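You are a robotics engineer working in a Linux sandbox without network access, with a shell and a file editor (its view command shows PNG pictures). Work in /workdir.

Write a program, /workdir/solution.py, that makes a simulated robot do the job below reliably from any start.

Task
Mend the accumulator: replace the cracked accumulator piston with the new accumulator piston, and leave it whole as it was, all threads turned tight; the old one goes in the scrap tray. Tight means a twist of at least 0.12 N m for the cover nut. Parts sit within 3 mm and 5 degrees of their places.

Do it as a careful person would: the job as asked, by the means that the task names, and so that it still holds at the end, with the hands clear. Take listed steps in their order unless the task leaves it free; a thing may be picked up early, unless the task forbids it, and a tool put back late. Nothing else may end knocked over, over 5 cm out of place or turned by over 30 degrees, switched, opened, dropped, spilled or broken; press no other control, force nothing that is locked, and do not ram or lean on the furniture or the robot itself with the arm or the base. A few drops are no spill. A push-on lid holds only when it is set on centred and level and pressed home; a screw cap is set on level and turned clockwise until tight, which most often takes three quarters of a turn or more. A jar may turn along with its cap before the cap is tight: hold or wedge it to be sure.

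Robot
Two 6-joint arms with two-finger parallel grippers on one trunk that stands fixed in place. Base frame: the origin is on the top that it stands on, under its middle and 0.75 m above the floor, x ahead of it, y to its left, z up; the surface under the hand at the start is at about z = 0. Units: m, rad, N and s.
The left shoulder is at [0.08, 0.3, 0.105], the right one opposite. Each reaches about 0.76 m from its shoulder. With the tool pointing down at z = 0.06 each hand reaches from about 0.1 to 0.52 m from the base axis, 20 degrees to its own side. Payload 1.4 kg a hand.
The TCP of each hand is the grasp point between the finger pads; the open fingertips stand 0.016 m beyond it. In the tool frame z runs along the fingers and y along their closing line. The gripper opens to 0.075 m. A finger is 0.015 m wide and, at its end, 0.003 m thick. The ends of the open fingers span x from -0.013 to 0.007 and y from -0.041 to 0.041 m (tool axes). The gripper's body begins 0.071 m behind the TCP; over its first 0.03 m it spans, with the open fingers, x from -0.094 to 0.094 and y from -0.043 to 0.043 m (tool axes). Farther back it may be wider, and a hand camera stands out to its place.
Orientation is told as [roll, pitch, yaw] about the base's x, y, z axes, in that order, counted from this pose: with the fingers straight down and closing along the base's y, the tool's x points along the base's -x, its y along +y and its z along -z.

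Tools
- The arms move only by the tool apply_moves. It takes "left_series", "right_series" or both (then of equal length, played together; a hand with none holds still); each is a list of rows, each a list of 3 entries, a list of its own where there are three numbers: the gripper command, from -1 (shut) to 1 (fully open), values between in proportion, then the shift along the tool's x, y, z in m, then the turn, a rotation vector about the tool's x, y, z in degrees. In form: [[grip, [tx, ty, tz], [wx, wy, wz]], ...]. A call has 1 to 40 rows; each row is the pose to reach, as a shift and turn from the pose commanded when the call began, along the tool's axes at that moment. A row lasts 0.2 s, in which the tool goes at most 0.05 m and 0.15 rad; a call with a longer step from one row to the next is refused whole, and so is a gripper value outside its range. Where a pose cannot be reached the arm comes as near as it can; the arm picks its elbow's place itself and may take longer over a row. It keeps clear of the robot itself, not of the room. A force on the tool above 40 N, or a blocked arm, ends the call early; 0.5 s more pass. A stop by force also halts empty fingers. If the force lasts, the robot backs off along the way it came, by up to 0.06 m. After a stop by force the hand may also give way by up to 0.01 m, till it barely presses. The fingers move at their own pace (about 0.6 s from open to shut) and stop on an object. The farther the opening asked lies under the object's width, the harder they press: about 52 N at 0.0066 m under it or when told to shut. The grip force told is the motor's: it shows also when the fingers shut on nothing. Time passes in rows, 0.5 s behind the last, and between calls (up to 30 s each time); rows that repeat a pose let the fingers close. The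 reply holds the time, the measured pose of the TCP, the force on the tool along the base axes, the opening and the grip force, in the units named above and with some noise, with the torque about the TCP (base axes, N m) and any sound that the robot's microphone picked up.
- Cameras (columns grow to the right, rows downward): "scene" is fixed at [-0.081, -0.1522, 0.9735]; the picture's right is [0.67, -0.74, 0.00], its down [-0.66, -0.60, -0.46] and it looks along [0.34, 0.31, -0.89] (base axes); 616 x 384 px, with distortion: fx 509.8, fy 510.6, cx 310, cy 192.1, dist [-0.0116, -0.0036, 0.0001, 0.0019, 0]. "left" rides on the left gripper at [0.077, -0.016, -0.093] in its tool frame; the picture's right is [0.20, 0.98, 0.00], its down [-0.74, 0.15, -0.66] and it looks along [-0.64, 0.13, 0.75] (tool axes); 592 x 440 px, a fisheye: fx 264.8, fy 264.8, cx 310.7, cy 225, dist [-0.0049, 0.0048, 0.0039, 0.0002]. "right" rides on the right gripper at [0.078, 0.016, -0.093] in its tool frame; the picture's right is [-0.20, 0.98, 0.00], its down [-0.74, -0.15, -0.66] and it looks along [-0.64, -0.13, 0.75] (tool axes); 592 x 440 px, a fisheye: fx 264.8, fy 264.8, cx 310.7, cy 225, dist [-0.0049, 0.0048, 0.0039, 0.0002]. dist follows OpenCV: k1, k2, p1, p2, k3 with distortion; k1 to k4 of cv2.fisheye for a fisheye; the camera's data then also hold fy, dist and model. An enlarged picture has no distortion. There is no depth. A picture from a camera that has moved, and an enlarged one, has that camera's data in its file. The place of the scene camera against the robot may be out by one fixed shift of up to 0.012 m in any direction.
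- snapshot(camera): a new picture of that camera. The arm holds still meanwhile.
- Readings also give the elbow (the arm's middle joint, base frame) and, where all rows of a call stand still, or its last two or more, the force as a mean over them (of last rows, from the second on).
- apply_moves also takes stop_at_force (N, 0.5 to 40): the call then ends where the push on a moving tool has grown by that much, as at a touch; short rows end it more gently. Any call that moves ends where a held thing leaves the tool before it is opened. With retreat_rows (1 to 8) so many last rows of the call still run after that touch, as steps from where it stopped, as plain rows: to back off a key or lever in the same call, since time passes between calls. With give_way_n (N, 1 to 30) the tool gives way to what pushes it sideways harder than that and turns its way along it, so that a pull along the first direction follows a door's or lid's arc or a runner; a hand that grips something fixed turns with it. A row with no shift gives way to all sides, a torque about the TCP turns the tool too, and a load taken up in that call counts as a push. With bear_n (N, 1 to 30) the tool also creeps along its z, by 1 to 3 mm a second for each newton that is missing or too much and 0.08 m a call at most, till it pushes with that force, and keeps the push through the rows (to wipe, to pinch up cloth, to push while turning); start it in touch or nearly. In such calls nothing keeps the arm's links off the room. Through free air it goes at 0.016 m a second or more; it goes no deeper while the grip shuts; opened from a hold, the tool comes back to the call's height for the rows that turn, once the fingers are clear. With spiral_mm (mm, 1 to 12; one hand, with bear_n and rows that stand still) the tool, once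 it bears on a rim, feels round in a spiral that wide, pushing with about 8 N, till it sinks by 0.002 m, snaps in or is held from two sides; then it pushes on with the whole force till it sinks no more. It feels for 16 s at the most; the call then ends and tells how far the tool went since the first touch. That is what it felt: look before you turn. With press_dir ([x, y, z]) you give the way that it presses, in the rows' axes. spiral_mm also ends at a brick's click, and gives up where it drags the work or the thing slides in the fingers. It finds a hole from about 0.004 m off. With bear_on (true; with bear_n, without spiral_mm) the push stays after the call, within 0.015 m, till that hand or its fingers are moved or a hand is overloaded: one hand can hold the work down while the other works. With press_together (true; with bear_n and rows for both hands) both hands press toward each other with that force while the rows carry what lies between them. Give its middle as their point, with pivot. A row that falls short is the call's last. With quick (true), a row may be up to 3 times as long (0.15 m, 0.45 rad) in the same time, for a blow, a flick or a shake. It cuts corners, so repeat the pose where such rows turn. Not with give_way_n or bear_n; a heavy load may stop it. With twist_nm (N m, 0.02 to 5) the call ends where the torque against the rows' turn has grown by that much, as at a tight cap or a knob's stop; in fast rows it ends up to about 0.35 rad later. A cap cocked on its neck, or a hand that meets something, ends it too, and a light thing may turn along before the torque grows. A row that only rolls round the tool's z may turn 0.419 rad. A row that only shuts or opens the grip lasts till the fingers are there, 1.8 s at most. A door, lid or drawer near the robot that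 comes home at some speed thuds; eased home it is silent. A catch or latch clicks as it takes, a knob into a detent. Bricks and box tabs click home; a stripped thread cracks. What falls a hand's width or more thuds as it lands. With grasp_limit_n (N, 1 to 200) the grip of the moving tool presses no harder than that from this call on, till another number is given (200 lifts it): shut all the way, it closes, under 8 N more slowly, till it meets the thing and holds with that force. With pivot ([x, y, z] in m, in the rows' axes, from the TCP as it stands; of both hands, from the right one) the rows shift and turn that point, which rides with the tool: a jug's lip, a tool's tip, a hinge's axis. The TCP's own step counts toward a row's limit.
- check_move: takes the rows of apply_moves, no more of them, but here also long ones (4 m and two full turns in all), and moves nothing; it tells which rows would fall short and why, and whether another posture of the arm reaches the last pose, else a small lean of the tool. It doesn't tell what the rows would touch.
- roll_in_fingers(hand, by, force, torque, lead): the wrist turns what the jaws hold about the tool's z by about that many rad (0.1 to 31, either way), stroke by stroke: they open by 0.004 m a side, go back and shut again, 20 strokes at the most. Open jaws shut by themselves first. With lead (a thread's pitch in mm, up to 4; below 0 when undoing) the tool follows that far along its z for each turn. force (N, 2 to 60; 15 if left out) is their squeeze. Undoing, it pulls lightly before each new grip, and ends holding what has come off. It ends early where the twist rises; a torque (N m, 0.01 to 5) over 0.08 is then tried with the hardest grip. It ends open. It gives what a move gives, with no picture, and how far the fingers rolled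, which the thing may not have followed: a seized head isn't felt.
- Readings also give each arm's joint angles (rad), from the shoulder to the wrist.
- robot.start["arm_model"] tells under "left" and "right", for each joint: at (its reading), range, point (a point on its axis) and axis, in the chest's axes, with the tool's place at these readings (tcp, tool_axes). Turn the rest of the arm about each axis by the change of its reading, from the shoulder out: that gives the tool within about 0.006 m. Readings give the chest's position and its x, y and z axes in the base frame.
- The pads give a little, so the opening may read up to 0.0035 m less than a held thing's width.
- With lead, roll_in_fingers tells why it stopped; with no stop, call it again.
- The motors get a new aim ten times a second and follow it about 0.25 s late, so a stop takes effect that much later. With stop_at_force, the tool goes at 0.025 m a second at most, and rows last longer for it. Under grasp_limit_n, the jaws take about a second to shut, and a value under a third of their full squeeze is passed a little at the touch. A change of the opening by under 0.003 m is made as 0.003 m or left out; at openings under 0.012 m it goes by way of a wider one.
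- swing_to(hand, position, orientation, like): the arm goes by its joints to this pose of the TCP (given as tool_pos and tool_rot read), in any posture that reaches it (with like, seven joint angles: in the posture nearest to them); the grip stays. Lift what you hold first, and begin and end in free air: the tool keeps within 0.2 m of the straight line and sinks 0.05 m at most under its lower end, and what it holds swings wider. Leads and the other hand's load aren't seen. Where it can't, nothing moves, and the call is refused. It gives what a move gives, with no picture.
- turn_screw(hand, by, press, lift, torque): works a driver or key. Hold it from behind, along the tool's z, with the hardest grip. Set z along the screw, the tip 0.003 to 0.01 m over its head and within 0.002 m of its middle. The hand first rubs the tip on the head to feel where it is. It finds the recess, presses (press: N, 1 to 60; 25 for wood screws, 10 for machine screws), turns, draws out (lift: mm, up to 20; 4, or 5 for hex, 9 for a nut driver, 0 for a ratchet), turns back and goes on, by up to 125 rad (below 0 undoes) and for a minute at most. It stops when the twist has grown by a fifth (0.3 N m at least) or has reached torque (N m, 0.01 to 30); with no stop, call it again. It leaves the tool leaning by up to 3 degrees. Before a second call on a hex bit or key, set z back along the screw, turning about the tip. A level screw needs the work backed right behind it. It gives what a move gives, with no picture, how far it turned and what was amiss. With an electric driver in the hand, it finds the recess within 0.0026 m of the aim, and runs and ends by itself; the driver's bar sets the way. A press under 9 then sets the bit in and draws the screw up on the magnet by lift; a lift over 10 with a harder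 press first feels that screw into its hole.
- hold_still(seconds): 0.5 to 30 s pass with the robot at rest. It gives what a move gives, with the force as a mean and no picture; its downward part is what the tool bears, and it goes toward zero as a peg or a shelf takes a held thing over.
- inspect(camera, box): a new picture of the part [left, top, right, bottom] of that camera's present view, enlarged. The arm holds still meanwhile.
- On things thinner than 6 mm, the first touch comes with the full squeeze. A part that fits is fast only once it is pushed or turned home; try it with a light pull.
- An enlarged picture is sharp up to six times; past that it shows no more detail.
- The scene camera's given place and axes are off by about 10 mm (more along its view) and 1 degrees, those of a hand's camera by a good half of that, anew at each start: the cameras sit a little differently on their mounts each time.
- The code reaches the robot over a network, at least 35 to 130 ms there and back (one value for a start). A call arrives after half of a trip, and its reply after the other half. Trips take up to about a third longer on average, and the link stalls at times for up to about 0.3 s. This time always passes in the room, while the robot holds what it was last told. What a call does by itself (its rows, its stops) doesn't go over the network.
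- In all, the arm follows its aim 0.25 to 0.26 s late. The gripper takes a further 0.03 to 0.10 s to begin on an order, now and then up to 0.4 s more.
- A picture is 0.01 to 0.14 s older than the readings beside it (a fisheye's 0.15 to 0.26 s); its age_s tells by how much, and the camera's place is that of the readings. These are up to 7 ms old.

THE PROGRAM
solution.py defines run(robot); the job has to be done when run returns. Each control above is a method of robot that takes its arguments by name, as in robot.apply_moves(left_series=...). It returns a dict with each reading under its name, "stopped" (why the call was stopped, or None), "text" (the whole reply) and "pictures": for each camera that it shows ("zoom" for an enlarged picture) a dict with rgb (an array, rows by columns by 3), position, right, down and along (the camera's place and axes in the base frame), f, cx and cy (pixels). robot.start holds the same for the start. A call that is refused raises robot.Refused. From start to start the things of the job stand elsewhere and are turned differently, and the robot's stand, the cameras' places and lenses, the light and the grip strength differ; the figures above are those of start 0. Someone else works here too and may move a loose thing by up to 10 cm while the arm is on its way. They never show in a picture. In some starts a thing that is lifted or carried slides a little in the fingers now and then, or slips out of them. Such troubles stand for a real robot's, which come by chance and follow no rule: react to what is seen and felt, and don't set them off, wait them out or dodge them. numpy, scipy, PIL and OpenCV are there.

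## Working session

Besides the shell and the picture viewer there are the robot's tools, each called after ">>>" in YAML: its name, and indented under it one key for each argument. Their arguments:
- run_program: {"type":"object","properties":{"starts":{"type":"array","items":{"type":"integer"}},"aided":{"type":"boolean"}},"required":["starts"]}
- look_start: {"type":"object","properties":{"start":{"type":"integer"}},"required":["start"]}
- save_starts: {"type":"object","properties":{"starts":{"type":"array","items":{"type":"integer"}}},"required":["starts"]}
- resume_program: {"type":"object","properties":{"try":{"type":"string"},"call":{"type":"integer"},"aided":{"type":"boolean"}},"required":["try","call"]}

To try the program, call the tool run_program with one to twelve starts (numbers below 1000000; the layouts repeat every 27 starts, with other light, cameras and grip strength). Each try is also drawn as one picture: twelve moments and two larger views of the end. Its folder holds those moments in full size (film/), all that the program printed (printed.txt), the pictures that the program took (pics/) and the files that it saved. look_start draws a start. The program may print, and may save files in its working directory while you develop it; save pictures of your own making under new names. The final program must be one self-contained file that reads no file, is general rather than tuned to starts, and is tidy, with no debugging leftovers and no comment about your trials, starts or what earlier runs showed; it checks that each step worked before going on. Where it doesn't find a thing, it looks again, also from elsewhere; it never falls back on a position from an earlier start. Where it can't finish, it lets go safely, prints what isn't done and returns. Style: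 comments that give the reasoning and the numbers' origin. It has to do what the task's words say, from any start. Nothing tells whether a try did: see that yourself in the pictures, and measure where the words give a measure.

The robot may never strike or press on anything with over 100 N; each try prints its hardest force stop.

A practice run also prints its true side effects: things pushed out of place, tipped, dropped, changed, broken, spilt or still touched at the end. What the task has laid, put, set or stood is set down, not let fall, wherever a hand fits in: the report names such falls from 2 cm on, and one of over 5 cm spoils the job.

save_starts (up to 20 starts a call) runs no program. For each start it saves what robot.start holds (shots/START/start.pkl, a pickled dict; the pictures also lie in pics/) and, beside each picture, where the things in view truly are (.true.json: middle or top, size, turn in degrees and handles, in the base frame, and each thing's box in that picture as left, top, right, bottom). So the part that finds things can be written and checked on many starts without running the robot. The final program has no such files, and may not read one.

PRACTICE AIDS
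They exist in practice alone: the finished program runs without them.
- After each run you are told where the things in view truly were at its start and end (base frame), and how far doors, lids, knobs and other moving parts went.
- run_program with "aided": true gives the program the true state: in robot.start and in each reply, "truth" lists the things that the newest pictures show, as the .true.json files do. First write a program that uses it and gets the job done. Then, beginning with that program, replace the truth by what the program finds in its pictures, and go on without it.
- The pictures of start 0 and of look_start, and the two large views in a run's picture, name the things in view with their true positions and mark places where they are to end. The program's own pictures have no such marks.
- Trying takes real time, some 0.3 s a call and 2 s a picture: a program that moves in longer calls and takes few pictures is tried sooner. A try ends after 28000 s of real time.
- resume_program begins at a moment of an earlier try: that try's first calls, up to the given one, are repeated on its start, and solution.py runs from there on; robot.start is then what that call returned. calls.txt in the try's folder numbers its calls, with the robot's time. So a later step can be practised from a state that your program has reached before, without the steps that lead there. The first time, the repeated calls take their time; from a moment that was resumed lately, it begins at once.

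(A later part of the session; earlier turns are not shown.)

```bash
cd /workdir && ls && wc -l src/*.py && cat mk3.sh mkfinal.sh && tail -60 runs/046_start38/trace.txt
```

```text
dev
kin.py
mk.sh
mk2.sh
mk3.sh
mkfinal.sh
mont.py
pics
runs
shots
solution.py
src
src_025
src_029
src_037
src_044
src_045
src_old
start0
summ.py
v
  102 src/a_geom.py
  227 src/b_shapes.py
  219 src/c_vision.py
  263 src/d_arm.py
  322 src/e_bench.py
  613 src/f_job.py
 1746 total
#!/bin/bash
# mk3.sh [exp.py] [run call]   development build
cd /workdir; { cat src/[a-z]_*.py dev/dbg2.py
if [ -n "$2" ]; then python3 -c "
import base64,zlib,sys,pickle
d=pickle.load(open('runs/$2/states.pkl','rb'))[$3]; print('# '+d[0]); print('import base64,zlib; CALL0 = $3; STATE = zlib.decompress(base64.b64decode(%r))'%base64.b64encode(zlib.compress(d[1])).decode())"; fi
if [ -n "$1" ]; then cat "$1"; fi; } > solution.py; python3 -c "import ast;ast.parse(open('solution.py').read())"; python3 -m pyflakes solution.py 2>/dev/null | head
#!/bin/bash
# final build: the sources without the development lines
cd /workdir; cat src/[a-z]_*.py | grep -v '#D$' > solution.py
python3 -c "import ast;ast.parse(open('solution.py').read())"; python3 -m pyflakes solution.py 2>/dev/null | head
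awk 'length > 120 {print FILENAME": "FNR": "length}' solution.py; wc -l solution.py
680       leeway 0.00/0.62 0.0 4.0 38.2 0.0 0.0 0.0
682       spot cover 120 0.32/1.00 219.1 -509.0 -3.9 -0.0 0.2 12.2
683       leeway 0.00/1.00 0.0 3.0 37.6 0.0 0.0 0.0
685       spot cover 120 0.20/0.61 322.5 -495.2 0.0 -0.0 -0.3 40.7
686 == take cover t 1166.8
687       leeway 0.00/0.61 0.0 4.0 88.5 0.0 0.0 0.0
689       spot cover 20 0.21/0.51 211.7 108.6 -0.2 -0.0 0.2 16.8
689       spot cover 120 0.24/0.61 214.0 121.3 0.4 0.1 -0.3 2.3
690       leeway 0.00/0.61 0.0 3.0 151.7 0.0 0.0 0.0
692       spot cover 60 0.25/0.72 212.0 128.9 6.8 0.0 -0.0 6.3
692       spot cover 60 0.44/0.92 224.8 87.2 55.7 -0.1 -0.0 -2.3
692       spot cover 60 0.59/0.93 224.9 87.8 69.0 -0.5 -0.4 0.5
692       spot cover 60 0.62/0.93 223.7 88.0 72.7 -0.7 0.7 0.8
693       leeway 0.00/0.93 0.0 3.0 119.4 0.0 0.0 0.0
695       spot cover 120 0.20/0.82 344.1 78.2 0.8 0.3 0.2 -46.0
696       leeway 0.00/0.82 0.0 3.0 119.7 0.0 0.0 0.0
698       spot cover 120 0.30/1.00 7.5 -4.0 -0.3 -0.0 -0.4 39.4
699       leeway 0.00/1.00 0.0 3.0 101.8 0.0 0.0 0.0
701       spot cover 120 0.20/0.73 373.8 -46.7 -2.0 0.1 0.3 -61.7
702       leeway 0.00/0.73 0.0 3.0 100.1 0.0 0.0 0.0
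704       spot cover 120 0.25/0.54 209.6 49.0 -0.5 0.0 -0.1 -6.0
705       leeway 0.00/0.54 0.0 3.0 39.7 0.0 0.0 0.0
707       spot cover 120 0.21/0.41 395.0 79.6 0.4 -0.0 -0.1 -19.0
708       leeway 0.00/0.41 0.0 3.0 34.2 0.0 0.0 0.0
710       spot cover 120 0.25/0.70 358.1 290.2 0.1 -0.2 -0.1 37.4
711       leeway 0.00/0.70 0.0 3.0 39.8 0.0 0.0 0.0
713       spot cover 120 0.23/0.41 378.2 303.6 -0.1 0.2 -0.0 18.8
714       leeway 0.00/0.41 0.0 3.0 40.0 0.0 0.0 0.0
716       spot cover 120 0.17/0.84 319.5 563.5 -0.3 -0.1 0.3 -58.2
717       leeway 0.00/0.84 0.0 3.0 30.9 0.0 0.0 0.0
719       spot cover 120 0.24/0.53 436.7 357.1 -1.7 -0.1 -0.1 -2.5
720 == take cover t 1230.4
721       leeway 0.00/0.53 0.0 4.0 76.2 0.0 0.0 0.0
723       spot cover 20 0.16/0.39 211.2 73.3 -0.3 -0.0 -0.0 -1.3
723       spot cover 120 0.21/0.52 218.8 156.1 -1.6 -0.1 0.1 -6.5
724       leeway 0.00/0.52 0.0 3.0 150.5 0.0 0.0 0.0
726       spot cover 60 0.24/0.58 266.2 130.4 5.6 0.1 -0.1 2.5
726       spot cover 60 0.45/0.84 219.3 84.5 47.2 -0.6 0.0 0.3
726       spot cover 60 0.50/0.90 221.4 93.2 68.0 0.2 0.0 0.5
726       spot cover 60 0.58/0.93 220.3 90.8 72.9 -1.1 0.8 0.8
727       leeway 0.00/0.93 0.0 3.0 155.4 0.0 0.0 0.0
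729       spot cover 120 0.29/0.58 229.0 160.0 1.3 -0.2 -0.3 -25.2
730       leeway 0.00/0.58 0.0 3.0 97.8 0.0 0.0 0.0
732       spot cover 120 0.26/0.26 412.4 83.8 1.4 0.0 0.0 10.5
733       leeway 0.00/0.26 0.0 3.0 98.1 0.0 0.0 0.0
735       spot cover 120 0.35/1.00 -3.0 28.9 -1.4 -0.3 -0.6 -22.7
736       leeway 0.00/1.00 0.0 3.0 161.8 0.0 0.0 0.0
738       spot cover 120 0.22/0.91 357.0 -58.5 4.4 0.3 -0.5 -44.8
739       leeway 0.00/0.91 0.0 3.0 45.5 0.0 0.0 0.0
741       spot cover 120 0.22/0.40 419.2 -42.2 0.9 -0.1 0.1 29.7
742       leeway 0.00/0.40 0.0 3.0 48.1 0.0 0.0 0.0
744       spot cover 120 0.25/1.00 295.8 -347.3 -0.8 -0.3 -0.1 0.3
745       leeway 0.00/1.00 0.0 3.0 42.3 0.0 0.0 0.0
747       spot cover 120 0.20/0.38 487.7 -312.7 0.5 0.0 -0.0 -2.6
748       leeway 0.00/0.38 0.0 4.0 35.2 0.0 0.0 0.0
750       spot cover 120 0.31/1.00 221.8 -504.3 -0.7 0.2 -0.0 34.8
751       leeway 0.00/1.00 0.0 3.0 37.6 0.0 0.0 0.0
753       spot cover 120 0.19/0.65 320.3 -494.2 -1.5 -0.1 0.1 36.0
753 TRIAL FAILED the cover did not get there in seven goes
753 == end t 1292.8
```

```bash
cd /workdir && cat src/f_job.py | sed -n 1,420p
```

```text
# ---------------------------------------------------------------- the job

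PITCH = 0.00125         # of the studs' thread
TWIST = 0.25            # N m: twice what is asked, since the reading is good to only about 0.1 N m
WRIST = 6.2             # N m per rad that the wrist's roll lags its aim (measured against a tight nut)
LEANS = np.linspace(0, 0.6, 6)      # at 0.6 rad the gripper's body is still 1.5 cm above the fingertips
ROLLS = np.array([0, 1, -1, 2, -2, 3, -3]) * np.pi / 6


class Lost(Exception):
    """A part is not where it should be, so that its step begins anew; the text says what was noticed."""


class Job(Bench):
    """The steps of the repair. One arm does them; the other helps with what is out of its reach."""

    # ---- getting about

    def go(self, *goals, **options):
        """A move through free air that has to arrive, load and all."""
        arrived = self.hand.move(*goals, **options)
        self.check_load()
        if not arrived:
            why = self.hand.reply["stopped"]
            raise Stuck(f"the arm was stopped on its way ({why})") if why else Beyond("a place is out of reach")

    def check_load(self):
        if self.load and self.hand.width < self.load.width[0] - 0.002:
            self.load.pose, self.load = self.hand.pose @ self.held, None
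            raise Lost("slipped from the fingers")
        if self.load and "left the tool" in (self.hand.reply["stopped"] or ""):
            raise Lost("came loose in the fingers")

    def height(self):
        """The TCP's height for travel."""
        return TRAVEL + (max(self.held[2, 3], TIP) if self.load else TIP)

    def route(self, goal):
        """Up, over and down, drawn in as far as the leaflets demand.

        Nearer than 0.2 m to its foot the arm has no room to roll the hand.
        """
        chain, z, ways = self.hand.chain, self.height(), []
        top = [np.r_[u[:2], max(z, u[2]), u[3:]] for u in map(chain.polar, (self.hand.pose, goal))]
        for most in (np.inf, 0.28, 0.24, 0.2):
            swing = [np.r_[u[0], np.clip(u[1], 0.2, most), u[2:]] for u in top if not 0.2 <= u[1] <= most]
            ways.append([chain.cartesian(u) for u in top[:1] + swing + top[1:]] + [goal])
        return max(ways, key=lambda way: min(round(self.leeway(self.hand.poses(*way)), 3), 0.025))

    def reaches(self, goal, *further):
        """Whether the hand can travel to goal, and on from there."""
        way = self.route(goal) + list(further)
        return self.leeway(self.hand.poses(*way)) > 0 and self.hand.can(*way)

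    def travel(self, goal):
        way = self.route(goal)
        if self.hand.adrift:
            self.go(way[0], pace=0.015)
            self.hand.settle()
        note("leeway", 0, flat(0, len(way) / 1000, self.leeway(self.hand.poses(*way))))  #D
        self.go(*way, exact=True)

    def reach(self, goal, tolerance):
        """After an exact move: makes up for what the readings say is missing. Height matters less."""
        for _ in range(3):
            if np.linalg.norm((goal - self.hand.pose)[:3, 3] * [1, 1, 0.6]) > tolerance:
                self.go(goal, pace=0.012, exact=True)

    def park(self, hand):
        """Lifts an arm, draws it in to 0.2 m from its foot, and turns it away from the middle."""
        u, away = hand.chain.polar(hand.pose), 0.5 * np.sign(hand.chain.base[1])
        ways = [[hand.chain.cartesian(np.r_[b, r, max(z, u[2]), 0, 0, roll])
                 for b, r, roll in ((u[0], u[1], u[5]), (u[0], 0.2, 0), (away, 0.2, 0))] for z in (0.2, 0.3)]
        hand.move(*max(ways, key=lambda way: min(self.leeway(hand.poses(*way)), 0.01)))

    def vantage(self, p, z=0.135):
        """A pose over p, or as near as the leaflets and the arm's reach allow; the camera looks ahead."""
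        chain, z = self.hand.chain, max(z, self.height())
        spans = [*np.arange(min(chain.span(p), 0.44), 0.21, -0.02), 0.21]
        poses = [chain.cartesian(np.r_[chain.bearing(p), span, z, 0, 0, 0]) for span in spans]
        return next((T for T in poses if self.leeway([T]) > 0.03), poses[-1])

    def look_at(self, p, radius):
        """Goes to where the camera sees p, and takes a picture; None if the hand cannot get there."""
        if not self.reaches(self.vantage(p)):
            return None
        self.travel(self.vantage(p))
        return self.hand.look(np.r_[p[:2], 0], radius)

    def fan(self, first):
        """Points across the bench in front of the arm, 0.15 m apart, those near first ahead."""
        chain = self.hand.chain
        points = [chain.cartesian(np.r_[b * np.sign(chain.base[1]), r, 0, 0, 0, 0])[:3, 3]
                  for r in (0.23, 0.38) for b in np.arange(-1.3, 1.1, 0.15 / r)]
        return sorted((p for p in points if abs(p[1]) < SIDE), key=lambda p: np.linalg.norm(p[:2] - first[:2]))

    def look_round(self):
        """Swings the drawn-in arm across the bench, and yields at each halt the point that its camera faces.

        That high and that near its foot the hand passes whatever stands there.
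        """
        chain = self.hand.chain
        for bearing in np.linspace(0.5, -1.3, 6) * np.sign(chain.base[1]):
            lookout = chain.cartesian(np.r_[bearing, 0.2, 0.2, 0, 0, 0])
            if self.reaches(lookout):
                self.travel(lookout)
                yield chain.cartesian(np.r_[bearing, 0.3, 0, 0, 0, 0])[:3, 3]

    def use(self, hand):
        """Puts that arm to work. At first it measures its camera's place and its joints' offsets, and looks about."""
        if hand is not self.hand:
            self.park(self.hand)
            self.hand = hand
        if hand.ready:
            return
        if not any(hand.calibrate() for _ in self.look_round()):
            raise Beyond("the camera does not make out the fingers")
        hand.grip(self.cover.opening)
        sights = []
        for p in self.look_round():
            seen, rating = self.discover(p)
            if rating > 0.55:           # it rates 0.65 to 0.9, the leaflet's prints of it under 0.4
                sights.append((hand.q, inv(hand.pose) @ seen))
                self.anchor(sights)
        if not sights:
            raise Beyond("the accumulator is not to be seen")
        best = {thing: SEEN for thing in (self.tray, self.new) if thing.pose is None}
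        for p in self.look_round():
            view = hand.look(p, 0.3)
            for thing in [thing for thing in best if best[thing] < SURE]:
                seen, rating = self.match(self.dress(view, thing), thing, flat(*p), 0.22, 0)
                if rating > best[thing]:
                    thing.pose, best[thing] = seen, rating
            self.chart(view)
        self.find_leaflets()
        hand.ready = True

    def behold(self):
        self.travel(self.vantage(self.base[:3, 3], 0.125))
        return self.sight()

    # ---- finding things

    def survey(self):
        """Finds what there is, picks the arm for the accumulator, and plans where each part is laid down."""
        for hand in self.hands:
            self.park(hand)
        try:
            self.use(self.hands[0])
        except Beyond:
            self.use(self.hands[1])
        # The left arm has the free side of the bench, so it takes the job unless it is clearly farther.
        self.main = min(self.hands, key=lambda hand: hand.chain.span(self.base[:3, 3]) - 0.02 * (hand.side == "left"))
        self.use(self.main)
        self.behold()
        self.scout(self.nuts + [self.cover, self.spring], 0.035)

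    def scout(self, things, margin, *helpers):
        """Gives parts places to be laid on; where the chart shows no room, it is drawn anew."""
        hands = [self.hand, *helpers]
        if not self.plan(things, margin, hands):
            for p in self.look_round():
                self.chart(self.hand.look(p, 0.3))
            if not self.plan(things, margin, hands):
                raise Stuck("there is no room to lay a part down")

    def find(self, thing):
        """Looks for a thing round where it last was, on the accumulator and in the tray, then all over the bench."""
        last, looks = self.base[:3, 3], []
        if thing.pose is not None:
            last = thing.centre
            perches = [(self.base, (0.005, SEAT, DECK, STUD_TOP)), (self.tray.pose, (TRAY_FLOOR,))]
            looks = [(last, (0.02, 0.12), (0,))] + [
                (T[:3, 3], (0.06,), levels) for T, levels in perches
                if thing is not self.tray and T is not None and apart(T, thing.pose) < 0.15]
        for p, spans, levels in looks + [(p, (0.12,), (0,)) for p in self.fan(last)]:
            view = self.look_at(p, 0.12 + 0.5 * thing.shape.radius)
            if view and any(self.seek(view, thing, p, span, levels) for span in spans):
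                return
        raise Beyond(f"the {thing.name} is not to be found")

    # ---- taking things

    def approach(self, thing, leans):
        """The most natural heading and lean (the first is best) that leave the hand room at a loose part.

        The fingers lean about their closing line, so that they still lie flat against the part.
        """
        bearing, options = self.hand.chain.bearing(thing.centre), []
        for yaw, lean in product({round(thing.square(bearing + roll), 6) for roll in ROLLS}, leans):
            T = thing.grasp(yaw, lean)
            room = self.clearance(T, self.hand.opening, thing)
            if room > 0.002 and self.hand.holds(raised(T, 0.012)):
                cost = abs(yaw - bearing) + 6 * abs(abs(lean) - leans[0]) + 200 * max(0.012 - room, 0)
                options.append((cost + 10 * thing.head_first(T), yaw, lean))
        for _, yaw, lean in sorted(options):
            if self.reaches(thing.grasp(yaw, lean)):
                say("   approach %.0f lean %.2f" % (np.degrees(yaw - bearing), lean))  #D
                return yaw, lean
        raise Beyond(f"the hand cannot get at the {thing.name}")

    def shut(self, thing):
        """Closes on a part; False, with the fingers open again, if the width is not the part's."""
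        hand = self.hand
        hand.grip(thing.width[0])       # shut all the way at once, a finger would strike a fixed part with 40 N
        hand.grip(0)
        say("   shut", thing.name, hand.width, hand.reply[hand.side + "_grip_force"])  #D
        if not thing.width[0] <= hand.width <= thing.width[1]:
            hand.grip(thing.opening)
            return False
        self.load, self.gripped = thing, inv(hand.pose) @ thing.pose
        self.gripped[1, 3] = 0          # the pads centre it
        self.held = self.gripped
        return True

    def lift(self):
        """Draws the load straight up, slowly while it may still be in its guide."""
        start, thing = self.hand.pose, self.load
        self.hand.move(raised(start, 0.03), pace=0.006, swing=0.1)
        self.check_load()
        if self.hand.pose[2, 3] < start[2, 3] + 0.02:
            self.let_go()
            raise Lost("does not come away")
        thing.fitted = False

    def take_out(self, thing, lean):
        """Takes a part from its seat in the accumulator."""
        hand, thing.pose = self.hand, self.base @ thing.seat
        hand.grip(thing.opening)
        grasps = (thing.grasp(hand.chain.bearing(thing.centre) + roll, lean) for roll in ROLLS)
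        goal = next((T for T in grasps if self.reaches(T)), None)
        if goal is None:
            raise Beyond(f"the hand cannot get at the {thing.name}")
        self.travel(raised(goal, 0.03))
        self.reach(raised(goal, 0.03), 0.003)
        if self.at_seat(self.sight(), thing):
            self.reach(raised(goal, 0.003), 0.001)
            self.sight()
            self.reach(goal, 0.0008)
            if self.shut(thing):
                return self.lift()
        raise Lost("was not met in its seat")

    def take(self, thing, leans):
        """Comes down on a loose part and lifts it. It may be moved meanwhile, so each look must agree with the last."""
        yaw, lean = self.approach(thing, leans)
        self.travel(raised(thing.grasp(yaw, lean), 0.035))
        for rise, allowed in ((0.035, 0.015), (0.008, 0.005)):
            self.reach(raised(thing.grasp(yaw, lean), rise), 0.002)
            if not self.spot(thing, allowed):
                return False
            yaw = thing.square(yaw)
        self.reach(thing.grasp(yaw, lean), 0.0008)
        if self.shut(thing):
            self.lift()
        return self.load is thing

    def turn_up(self, thing):
        """Turns a fallen part by 1.2 rad, from where it tips onto its foot, or from its head onto its side.

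        The fingers take it leaning one way and let go leaning the other. The wrist does that only
        across the arm, and the gripper needs room; else the part is first carried to where it can.
        """
        self.scout([thing], 0.1)
        place = self.places.pop(thing)[:3, 3]
        if self.take(thing, (LEANS[-1], -LEANS[-1], 0)):
            grip = self.hand.pose
            lean = np.arcsin(grip[:3, 2] @ turn(0, 0, heading(grip))[:, 0]) * (1 if thing.head_first(grip) else -1)
            goals = [stance(place, self.hand.chain.bearing(place) + roll, lean) @ flat(0, 0, -PAD) for roll in ROLLS]
            goals = [raised(T, max(-put(T @ self.held, thing.shape.points)[:, 2].min(), 0.0075)) for T in goals[::-1]]
            goals = (T for T in goals if self.hand.holds(T, 0.1) and self.clearance(T, thing.opening) > 0.005)
            goal = next((T for T in goals if self.reaches(T)), None)
            if goal is None:
                raise Stuck(f"there is no room to stand the {thing.name} up")
            self.travel(raised(goal, 0.03))
            self.lower(goal)

    def pick_up(self, thing, least):
        """Takes a part from wherever it lies, upright and with the fingers leaning by least or more."""
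        for _ in range(9):
            self.hand.grip(thing.opening + 0.008)
            self.find(thing)
            if not thing.upright:
                self.turn_up(thing)
            elif self.take(thing, LEANS[LEANS >= least]):
                return
        raise Stuck(f"the {thing.name} cannot be picked up")

    # ---- putting things down

    def carrying(self, place, yaw):
        """The pose in which the hand faces yaw and has its load upright at a place."""
        level = flat(*place[:3, 3]) @ inv(self.held)
        return flat(*place[:3, 3], yaw - heading(level)) @ inv(self.held)

    def hold_over(self, place, yaws=None):
        """A pose that holds the load at a place, with room for the hand; yaws are its headings, the best first."""
        if yaws is None:
            yaws = self.hand.chain.bearing(place[:3, 3]) + ROLLS
        poses = [self.carrying(place, yaw) for yaw in yaws]
        costs = [0.25 * k + 200 * max(0.012 - self.clearance(T, self.load.opening, self.tray), 0)
                 + 2 * (not self.hand.holds(T)) for k, T in enumerate(poses)]
        for k in np.argsort(costs):
            if self.hand.holds(poses[k], 0.15) and self.reaches(poses[k]):
                return poses[k]
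        raise Beyond(f"there is no way to bring the {self.load.name} to its place")

    def press(self, goal, beyond=0.005):
        """Lowers the load to just beyond goal, and tells how far above that aim it came to rest.

        The arm gives about 2 N per mm, so this is a light touch that needs no force reading.
        """
        aim = raised(goal, -beyond)
        self.hand.move(aim, pace=0.004, swing=0.1)
        self.check_load()
        return self.hand.pose[2, 3] - aim[2, 3]

    def let_go(self):
        """Eases the push, opens, and rises clear of the part."""
        hand, thing = self.hand, self.load
        hand.move(hand.pose)
        thing.pose, self.load = hand.pose @ self.held, None
        hand.grip(thing.opening)
        self.go(raised(hand.pose, 0.03), pace=0.01)

    def lower(self, goal, most=0.025):
        """Feels for the surface that the load meets at that pose or up to most below it, and lets go there."""
        self.reach(raised(goal, 0.014), 0.0015)
        for depth in np.arange(-0.001, most, 0.005):
            short = self.press(goal, depth)
            say("   set down", depth, "short %.1f" % (short * 1000), self.hand.reply[self.hand.side + "_contact_force"])  #D
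            if short > 0.003:
                break
        self.let_go()

    def set_down(self, place):
        """Stands the load on the table or in the tray; True if it is then seen there."""
        goal, thing = self.hold_over(place), self.load
        self.travel(raised(goal, 0.03))
        self.measure(self.hand.look(put(self.hand.pose @ self.held, thing.shape.middle), thing.shape.radius + 0.03))
        self.lower(self.carrying(place, heading(goal)))
        thing.level = place[2, 3]
        thing.pose = flat(*thing.pose[:2, 3], thing.level, yaw_of(thing.pose))
        return self.spot(thing, 0.015)

    def lay(self, thing, *helpers):
        """Lays a part on its planned place, if that is still free, or on one that the helpers reach too."""
        for _ in range(4):
            if helpers or thing not in self.places:
                self.scout([thing], 0.035, *helpers)
            place = self.places.pop(thing)
            view = self.look_at(place[:3, 3], 0.13)
            if view:
                self.chart(view)
            margin = self.margins(thing, {})[np.linalg.norm(self.cells - place[:3, 3], axis=2).argmin()]
            say("   place margin %.3f" % margin)  #D
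            if margin > -0.003:         # the chart is good to about one cell, and its edges are blurred outward
                if not self.set_down(place):
                    self.find(thing)
                return
        raise Stuck(f"there is no room for the {thing.name}")

    def scrap(self, thing):
        """Stands a part in the middle of the tray."""
        for _ in range(4):
            self.find(self.tray)
            self.travel(raised(self.hold_over(raised(self.tray.pose, TRAY_FLOOR)), 0.06))
            if self.spot(self.tray, 0.015):
                break
        else:
            raise Stuck("the scrap tray does not stay put")
        if not (self.set_down(flat(*self.tray.pose[:2, 3], TRAY_FLOOR)) and self.spot(self.tray, 0.015)):
            raise Lost("is not seen in the tray")

    def insert(self, thing, mouth, yaws=None):
        """Brings the load over its seat by sight, and lowers it past the mouth (a height) till it sits.

        Depth along the line of sight is the least sure, so after a miss it tries to both sides of that first.
        """
        hand, seat = self.hand, self.base @ thing.seat
        rest = FREE if thing in self.nuts else seat[2, 3]

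        def thirds():
            """The headings at which the cover's holes meet the studs, first the one that puts it back as it was."""
            return [heading(seat @ flat(0, 0, 0, k * THIRD) @ inv(self.held)) for k in range(3)]

        def goal(z, shift=(0, 0)):
            facing = min(thirds(), key=lambda a: abs(wrap(a - yaw))) if thing is self.cover else yaw
            return self.carrying(flat(*seat[:2, 3], z, yaw) @ flat(*shift), facing)

        yaw = heading(self.hold_over(flat(*seat[:2, 3], mouth + 0.005), thirds() if thing is self.cover else yaws))
        self.travel(goal(TRAVEL))
        self.sight()
        for shift in np.array([(0, 0), (0, 0), (1, 0), (-1, 0), (0, 1), (0, -1), (2, 0), (-2, 0)]) * 0.0012:
            for _ in range(3):
                self.reach(goal(mouth + 0.004, shift), 0.0005)
                self.sight()
                off = (hand.pose - goal(mouth + 0.004, shift))[:3, 3]
                say("   off", (off * 1000).round(1))  #D
                if np.linalg.norm(off[:2]) < 0.0006:
                    break
            self.press(goal(mouth, shift))
            foot = (hand.pose @ self.held)[2, 3]
            say("   entered to %.1f" % ((mouth - foot) * 1000), hand.reply[hand.side + "_contact_force"])  #D
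            if foot < mouth - 0.0025:
                self.press(goal(rest), 0.003)
                self.sight()
                foot = (hand.pose @ self.held)[2, 3]
                say("   above its seat %.1f" % ((foot - rest) * 1000), hand.reply[hand.side + "_contact_force"])  #D
                if foot < rest + 0.0025:
                    return
            hand.move(raised(hand.pose, mouth + 0.008 - foot), pace=0.006, swing=0.1)
        raise Lost("does not go into its place")

    def fit_part(self, thing, mouth):
        self.insert(thing, mouth)
        self.let_go()
        thing.pose = self.base @ thing.seat
```

```bash
cd /workdir && cat src/f_job.py | sed -n 420,620p
```

```text
        thing.pose = self.base @ thing.seat
        thing.fitted = self.at_seat(self.sight(), thing)
        if not thing.fitted:
            raise Lost("does not sit in its place")

    # ---- the nuts

    def window(self, nut, flats):
        """The two ends (yaws) of the longest stroke that the arm has at a stud, best with the pads on flats."""
        p = put(self.base, nut.seat[:3, 3]) + (0, 0, nut.grip)
        bearing = self.hand.chain.bearing(p)
        # The wrist rolls 2.06 rad either way. Strokes are whole sixths of a turn, which keeps the flats in line.
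        strokes = [(low, span) for span in (np.pi, THIRD, np.pi / 3) for low in np.arange(-1.9, 1.9 - span, 0.1)]
        for low, span in sorted(strokes, key=lambda s: 4 * abs(wrap(bearing + s[0] - flats, np.pi / 3))
                                + 0.5 * abs(s[0] + s[1] / 2) - 3 * s[1]):
            if self.reaches(stance(p, bearing + low), stance(p, bearing + low + span)):
                say("   window", np.degrees([low, span, wrap(bearing + low - flats, np.pi / 3)]).round())  #D
                return bearing + low, bearing + low + span
        raise Stuck("the hand has no room to turn a nut")

    def come_down_on(self, nut, yaw):
        """From just over a nut: sees how high it stands, and shuts on it. Gives the place of that grip."""
        hand, stud = self.hand, put(self.base, nut.seat[:3, 3])
        for _ in range(3):
            if self.at_seat(self.sight(), nut):
                p = np.r_[stud[:2], nut.pose[2, 3] + nut.grip]
                self.reach(stance(p + (0, 0, 0.013), yaw), 0.002)
                for p in (p, p + (0, 0, 0.002)):
                    self.load = None
                    hand.grip(nut.opening)
                    hand.move(stance(p, yaw), pace=0.008)
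                    say("   down", ((hand.pose[:3, 3] - p) * 1000).round(1))  #D
                    # The pads may snap off the flange, which reads over 17 mm: that grip is taken anew, higher.
                    if hand.pose[2, 3] > p[2] + 0.003 or not self.shut(nut) or hand.width < 0.0168:
                        break
                if self.load:
                    return p
            self.go(stance(stud + (0, 0, nut.grip + 0.025), yaw), pace=0.01, exact=True)
        raise Lost("was not met on its stud")

    def roll_back(self, nut, p, start, end):
        """Opens, and goes back for the next stroke high enough for the fingers to pass the cover's boss."""
        self.load = None
        self.hand.grip(nut.opening)
        if self.hand.adrift:
            self.travel(stance(p + (0, 0, 0.013), start))
        else:
            self.go(stance(p + (0, 0, 0.013), end), stance(p + (0, 0, 0.013), start), swing=0.33, exact=True)

    def unscrew(self, nut):
        """Undoes a nut stroke by stroke, and ends holding it above its stud."""
        hand = self.hand
        hand.grip(nut.opening)
        low, high = self.window(nut, yaw_of(nut.pose))
        self.travel(stance(nut.pose[:3, 3] + (0, 0, nut.grip + 0.025), low))
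        rise = PITCH * (high - low) / (2 * np.pi)
        for _ in range(int(1.5 * (FREE - DECK) / rise)):
            p = self.come_down_on(nut, low)
            hand.move(stance(p + (0, 0, rise), high), swing=0.3)
            if nut.pose[2, 3] + rise > FREE - 0.002:
                # A pull of 8 mm is some 15 N: a nut still on the thread lets the readings rise by 1 mm.
                start = hand.pose
                hand.move(raised(start, 0.008))
                say("   pull %.1f" % ((hand.pose - start)[2, 3] * 1000))  #D
                if hand.pose[2, 3] > start[2, 3] + 0.003:
                    return self.lift()
                hand.move(start)
            self.roll_back(nut, p, low, high)
        raise Stuck("a nut does not come off")

    def tight(self):
        """After a stop on torque: whether the nut stands a steady twist well over the 0.12 N m asked."""
        hand = self.hand
        for _ in range(4):
            # The wrist's own friction makes up as much as 0.12 N m of the reading.
            twist = hand.reply[hand.side + "_moment"][2]
            say("   twist", twist)  #D
            if twist > 0.32:
                hand.twist(-twist / WRIST)
                return True
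            hand.twist(np.clip((0.4 - twist) / WRIST, 0.02, 0.09))
        return False

    def screw_on(self, nut):
        """Sets the nut in the fingers on its stud and turns it down tight."""
        hand = self.hand
        low, high = self.window(nut, hand.chain.bearing(put(self.base, nut.seat[:3, 3])) + np.pi / 2)
        self.insert(nut, STUD_TOP, [high])
        nut.fitted, nut.pose = True, hand.pose @ self.held
        drop = PITCH * (high - low) / (2 * np.pi)
        p = np.r_[put(self.base, nut.seat[:3, 3])[:2], hand.pose[2, 3] - 0.001]
        for _ in range(int(1.6 * (FREE - DECK) / drop)):
            # A fast stroke would run 0.35 rad past the stop, so the last ones are slow.
            close = nut.pose[2, 3] - drop < DECK + 0.0013
            ended = not hand.move(stance(p - (0, 0, drop), low), swing=0.13 if close else 0.3, twist_nm=TWIST)
            done = ended and nut.pose[2, 3] - drop < DECK + 0.002 and self.tight()
            self.roll_back(nut, p, high, low)
            if done:
                self.at_seat(self.sight(), nut)
                return
            p = self.come_down_on(nut, high)
        self.roll_back(nut, p, high, high)
        raise Lost("does not turn tight")

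    # ---- the whole

    def fetch(self, thing):
        """Takes a part from wherever it is; the cracked piston with as much lean as the arm needs at the tray."""
        least = 0
        if thing is self.old and self.tray.pose is not None:
            p = self.tray.centre + (0, 0, thing.grip + 0.012)
            least = next((a for a in LEANS if self.hand.holds(stance(p, self.hand.chain.bearing(p), a))), 0)
        if not thing.fitted:
            self.pick_up(thing, least)
        elif thing in self.nuts:
            self.unscrew(thing)
        else:
            self.take_out(thing, least)

    def recover(self, thing):
        """After a part has got away: notes whether it has stayed in its seat, or fallen back into it."""
        self.hand.grip(thing.opening)
        thing.fitted = False
        if self.hand is self.main and apart(thing.pose, self.base @ thing.seat) < 0.03:
            thing.fitted = self.at_seat(self.behold(), thing)

    def shift(self, thing, put_away):
        """Takes a part and puts it away. It begins anew if the part gets lost, and with the other arm if it must."""
        hand = self.main
        for _ in range(7):
            try:
                if self.load:
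                    stage("relay " + thing.name, self)  #D
                    self.lay(thing, *[hand] * (hand is not self.hand))
                self.use(hand)
                stage("take " + thing.name, self)  #D
                self.fetch(thing)
                stage("put " + thing.name, self)  #D
                # Fitting takes the main arm and an upright grip, for a nut an exact one. Else it is gripped anew.
                lean = np.arccos(min(1, -self.held[2, 2]))
                if thing is self.old or (hand is self.main and lean < (0.08 if thing in self.nuts else 0.3)):
                    return put_away(thing)
                hand = self.main
            except Beyond as what:
                print(f"For the {self.hand.side} arm, {what}.")
                hand = next(other for other in self.hands if other is not self.hand)
            except Lost as what:
                print(f"The {thing.name} {what}.")
                stage("lost " + thing.name, self)  #D
                if not self.load:
                    self.recover(thing)
        raise Stuck(f"the {thing.name} did not get there in seven goes")

    def steps(self):
        """The job's steps, each with its name."""
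        def step_for(name, thing, put_away):
            return name, lambda: self.shift(thing, put_away)

        return [("finding the accumulator", self.survey),
                *(step_for(f"undoing cover nut {k}", nut, self.lay) for k, nut in enumerate(self.nuts, 1)),
                step_for("taking off the cover", self.cover, self.lay),
                step_for("taking out the spring", self.spring, self.lay),
                step_for("scrapping the cracked piston", self.old, self.scrap),
                step_for("fitting the new piston", self.new, lambda part: self.fit_part(part, SEAT)),
                step_for("fitting the spring", self.spring, lambda part: self.fit_part(part, PISTON_Z + 0.044)),
                step_for("fitting the cover", self.cover, lambda part: self.fit_part(part, STUD_TOP)),
                *(step_for(f"tightening cover nut {k}", nut, self.screw_on) for k, nut in enumerate(self.nuts, 1))]

    def wind_up(self):
        """Sets down what is still in the fingers, at the worst on whatever is below, and draws the arm back."""
        troubles = Stuck, Lost, self.robot.Refused
        for put_away in (self.lay, lambda _: self.lower(self.hand.pose, TRAVEL + 0.03)):
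            if self.load and not self.load.fitted:
                with suppress(*troubles):
                    put_away(self.load)
        with suppress(*troubles):
            if self.load:
                self.let_go()
            self.park(self.hand)


def run(robot):
    job = Job(robot)
    steps = job.steps()
    for k, (name, action) in enumerate(steps):
        try:
            action()
        except (Stuck, Lost, robot.Refused) as trouble:
            print(f"Stopped while {name}: {trouble}. Not done:", "; ".join(name for name, _ in steps[k:]))
            break
    else:
        print("The accumulator is mended and the cracked piston is in the scrap tray.")
    job.wind_up()
    stage("end", job)  #D
```

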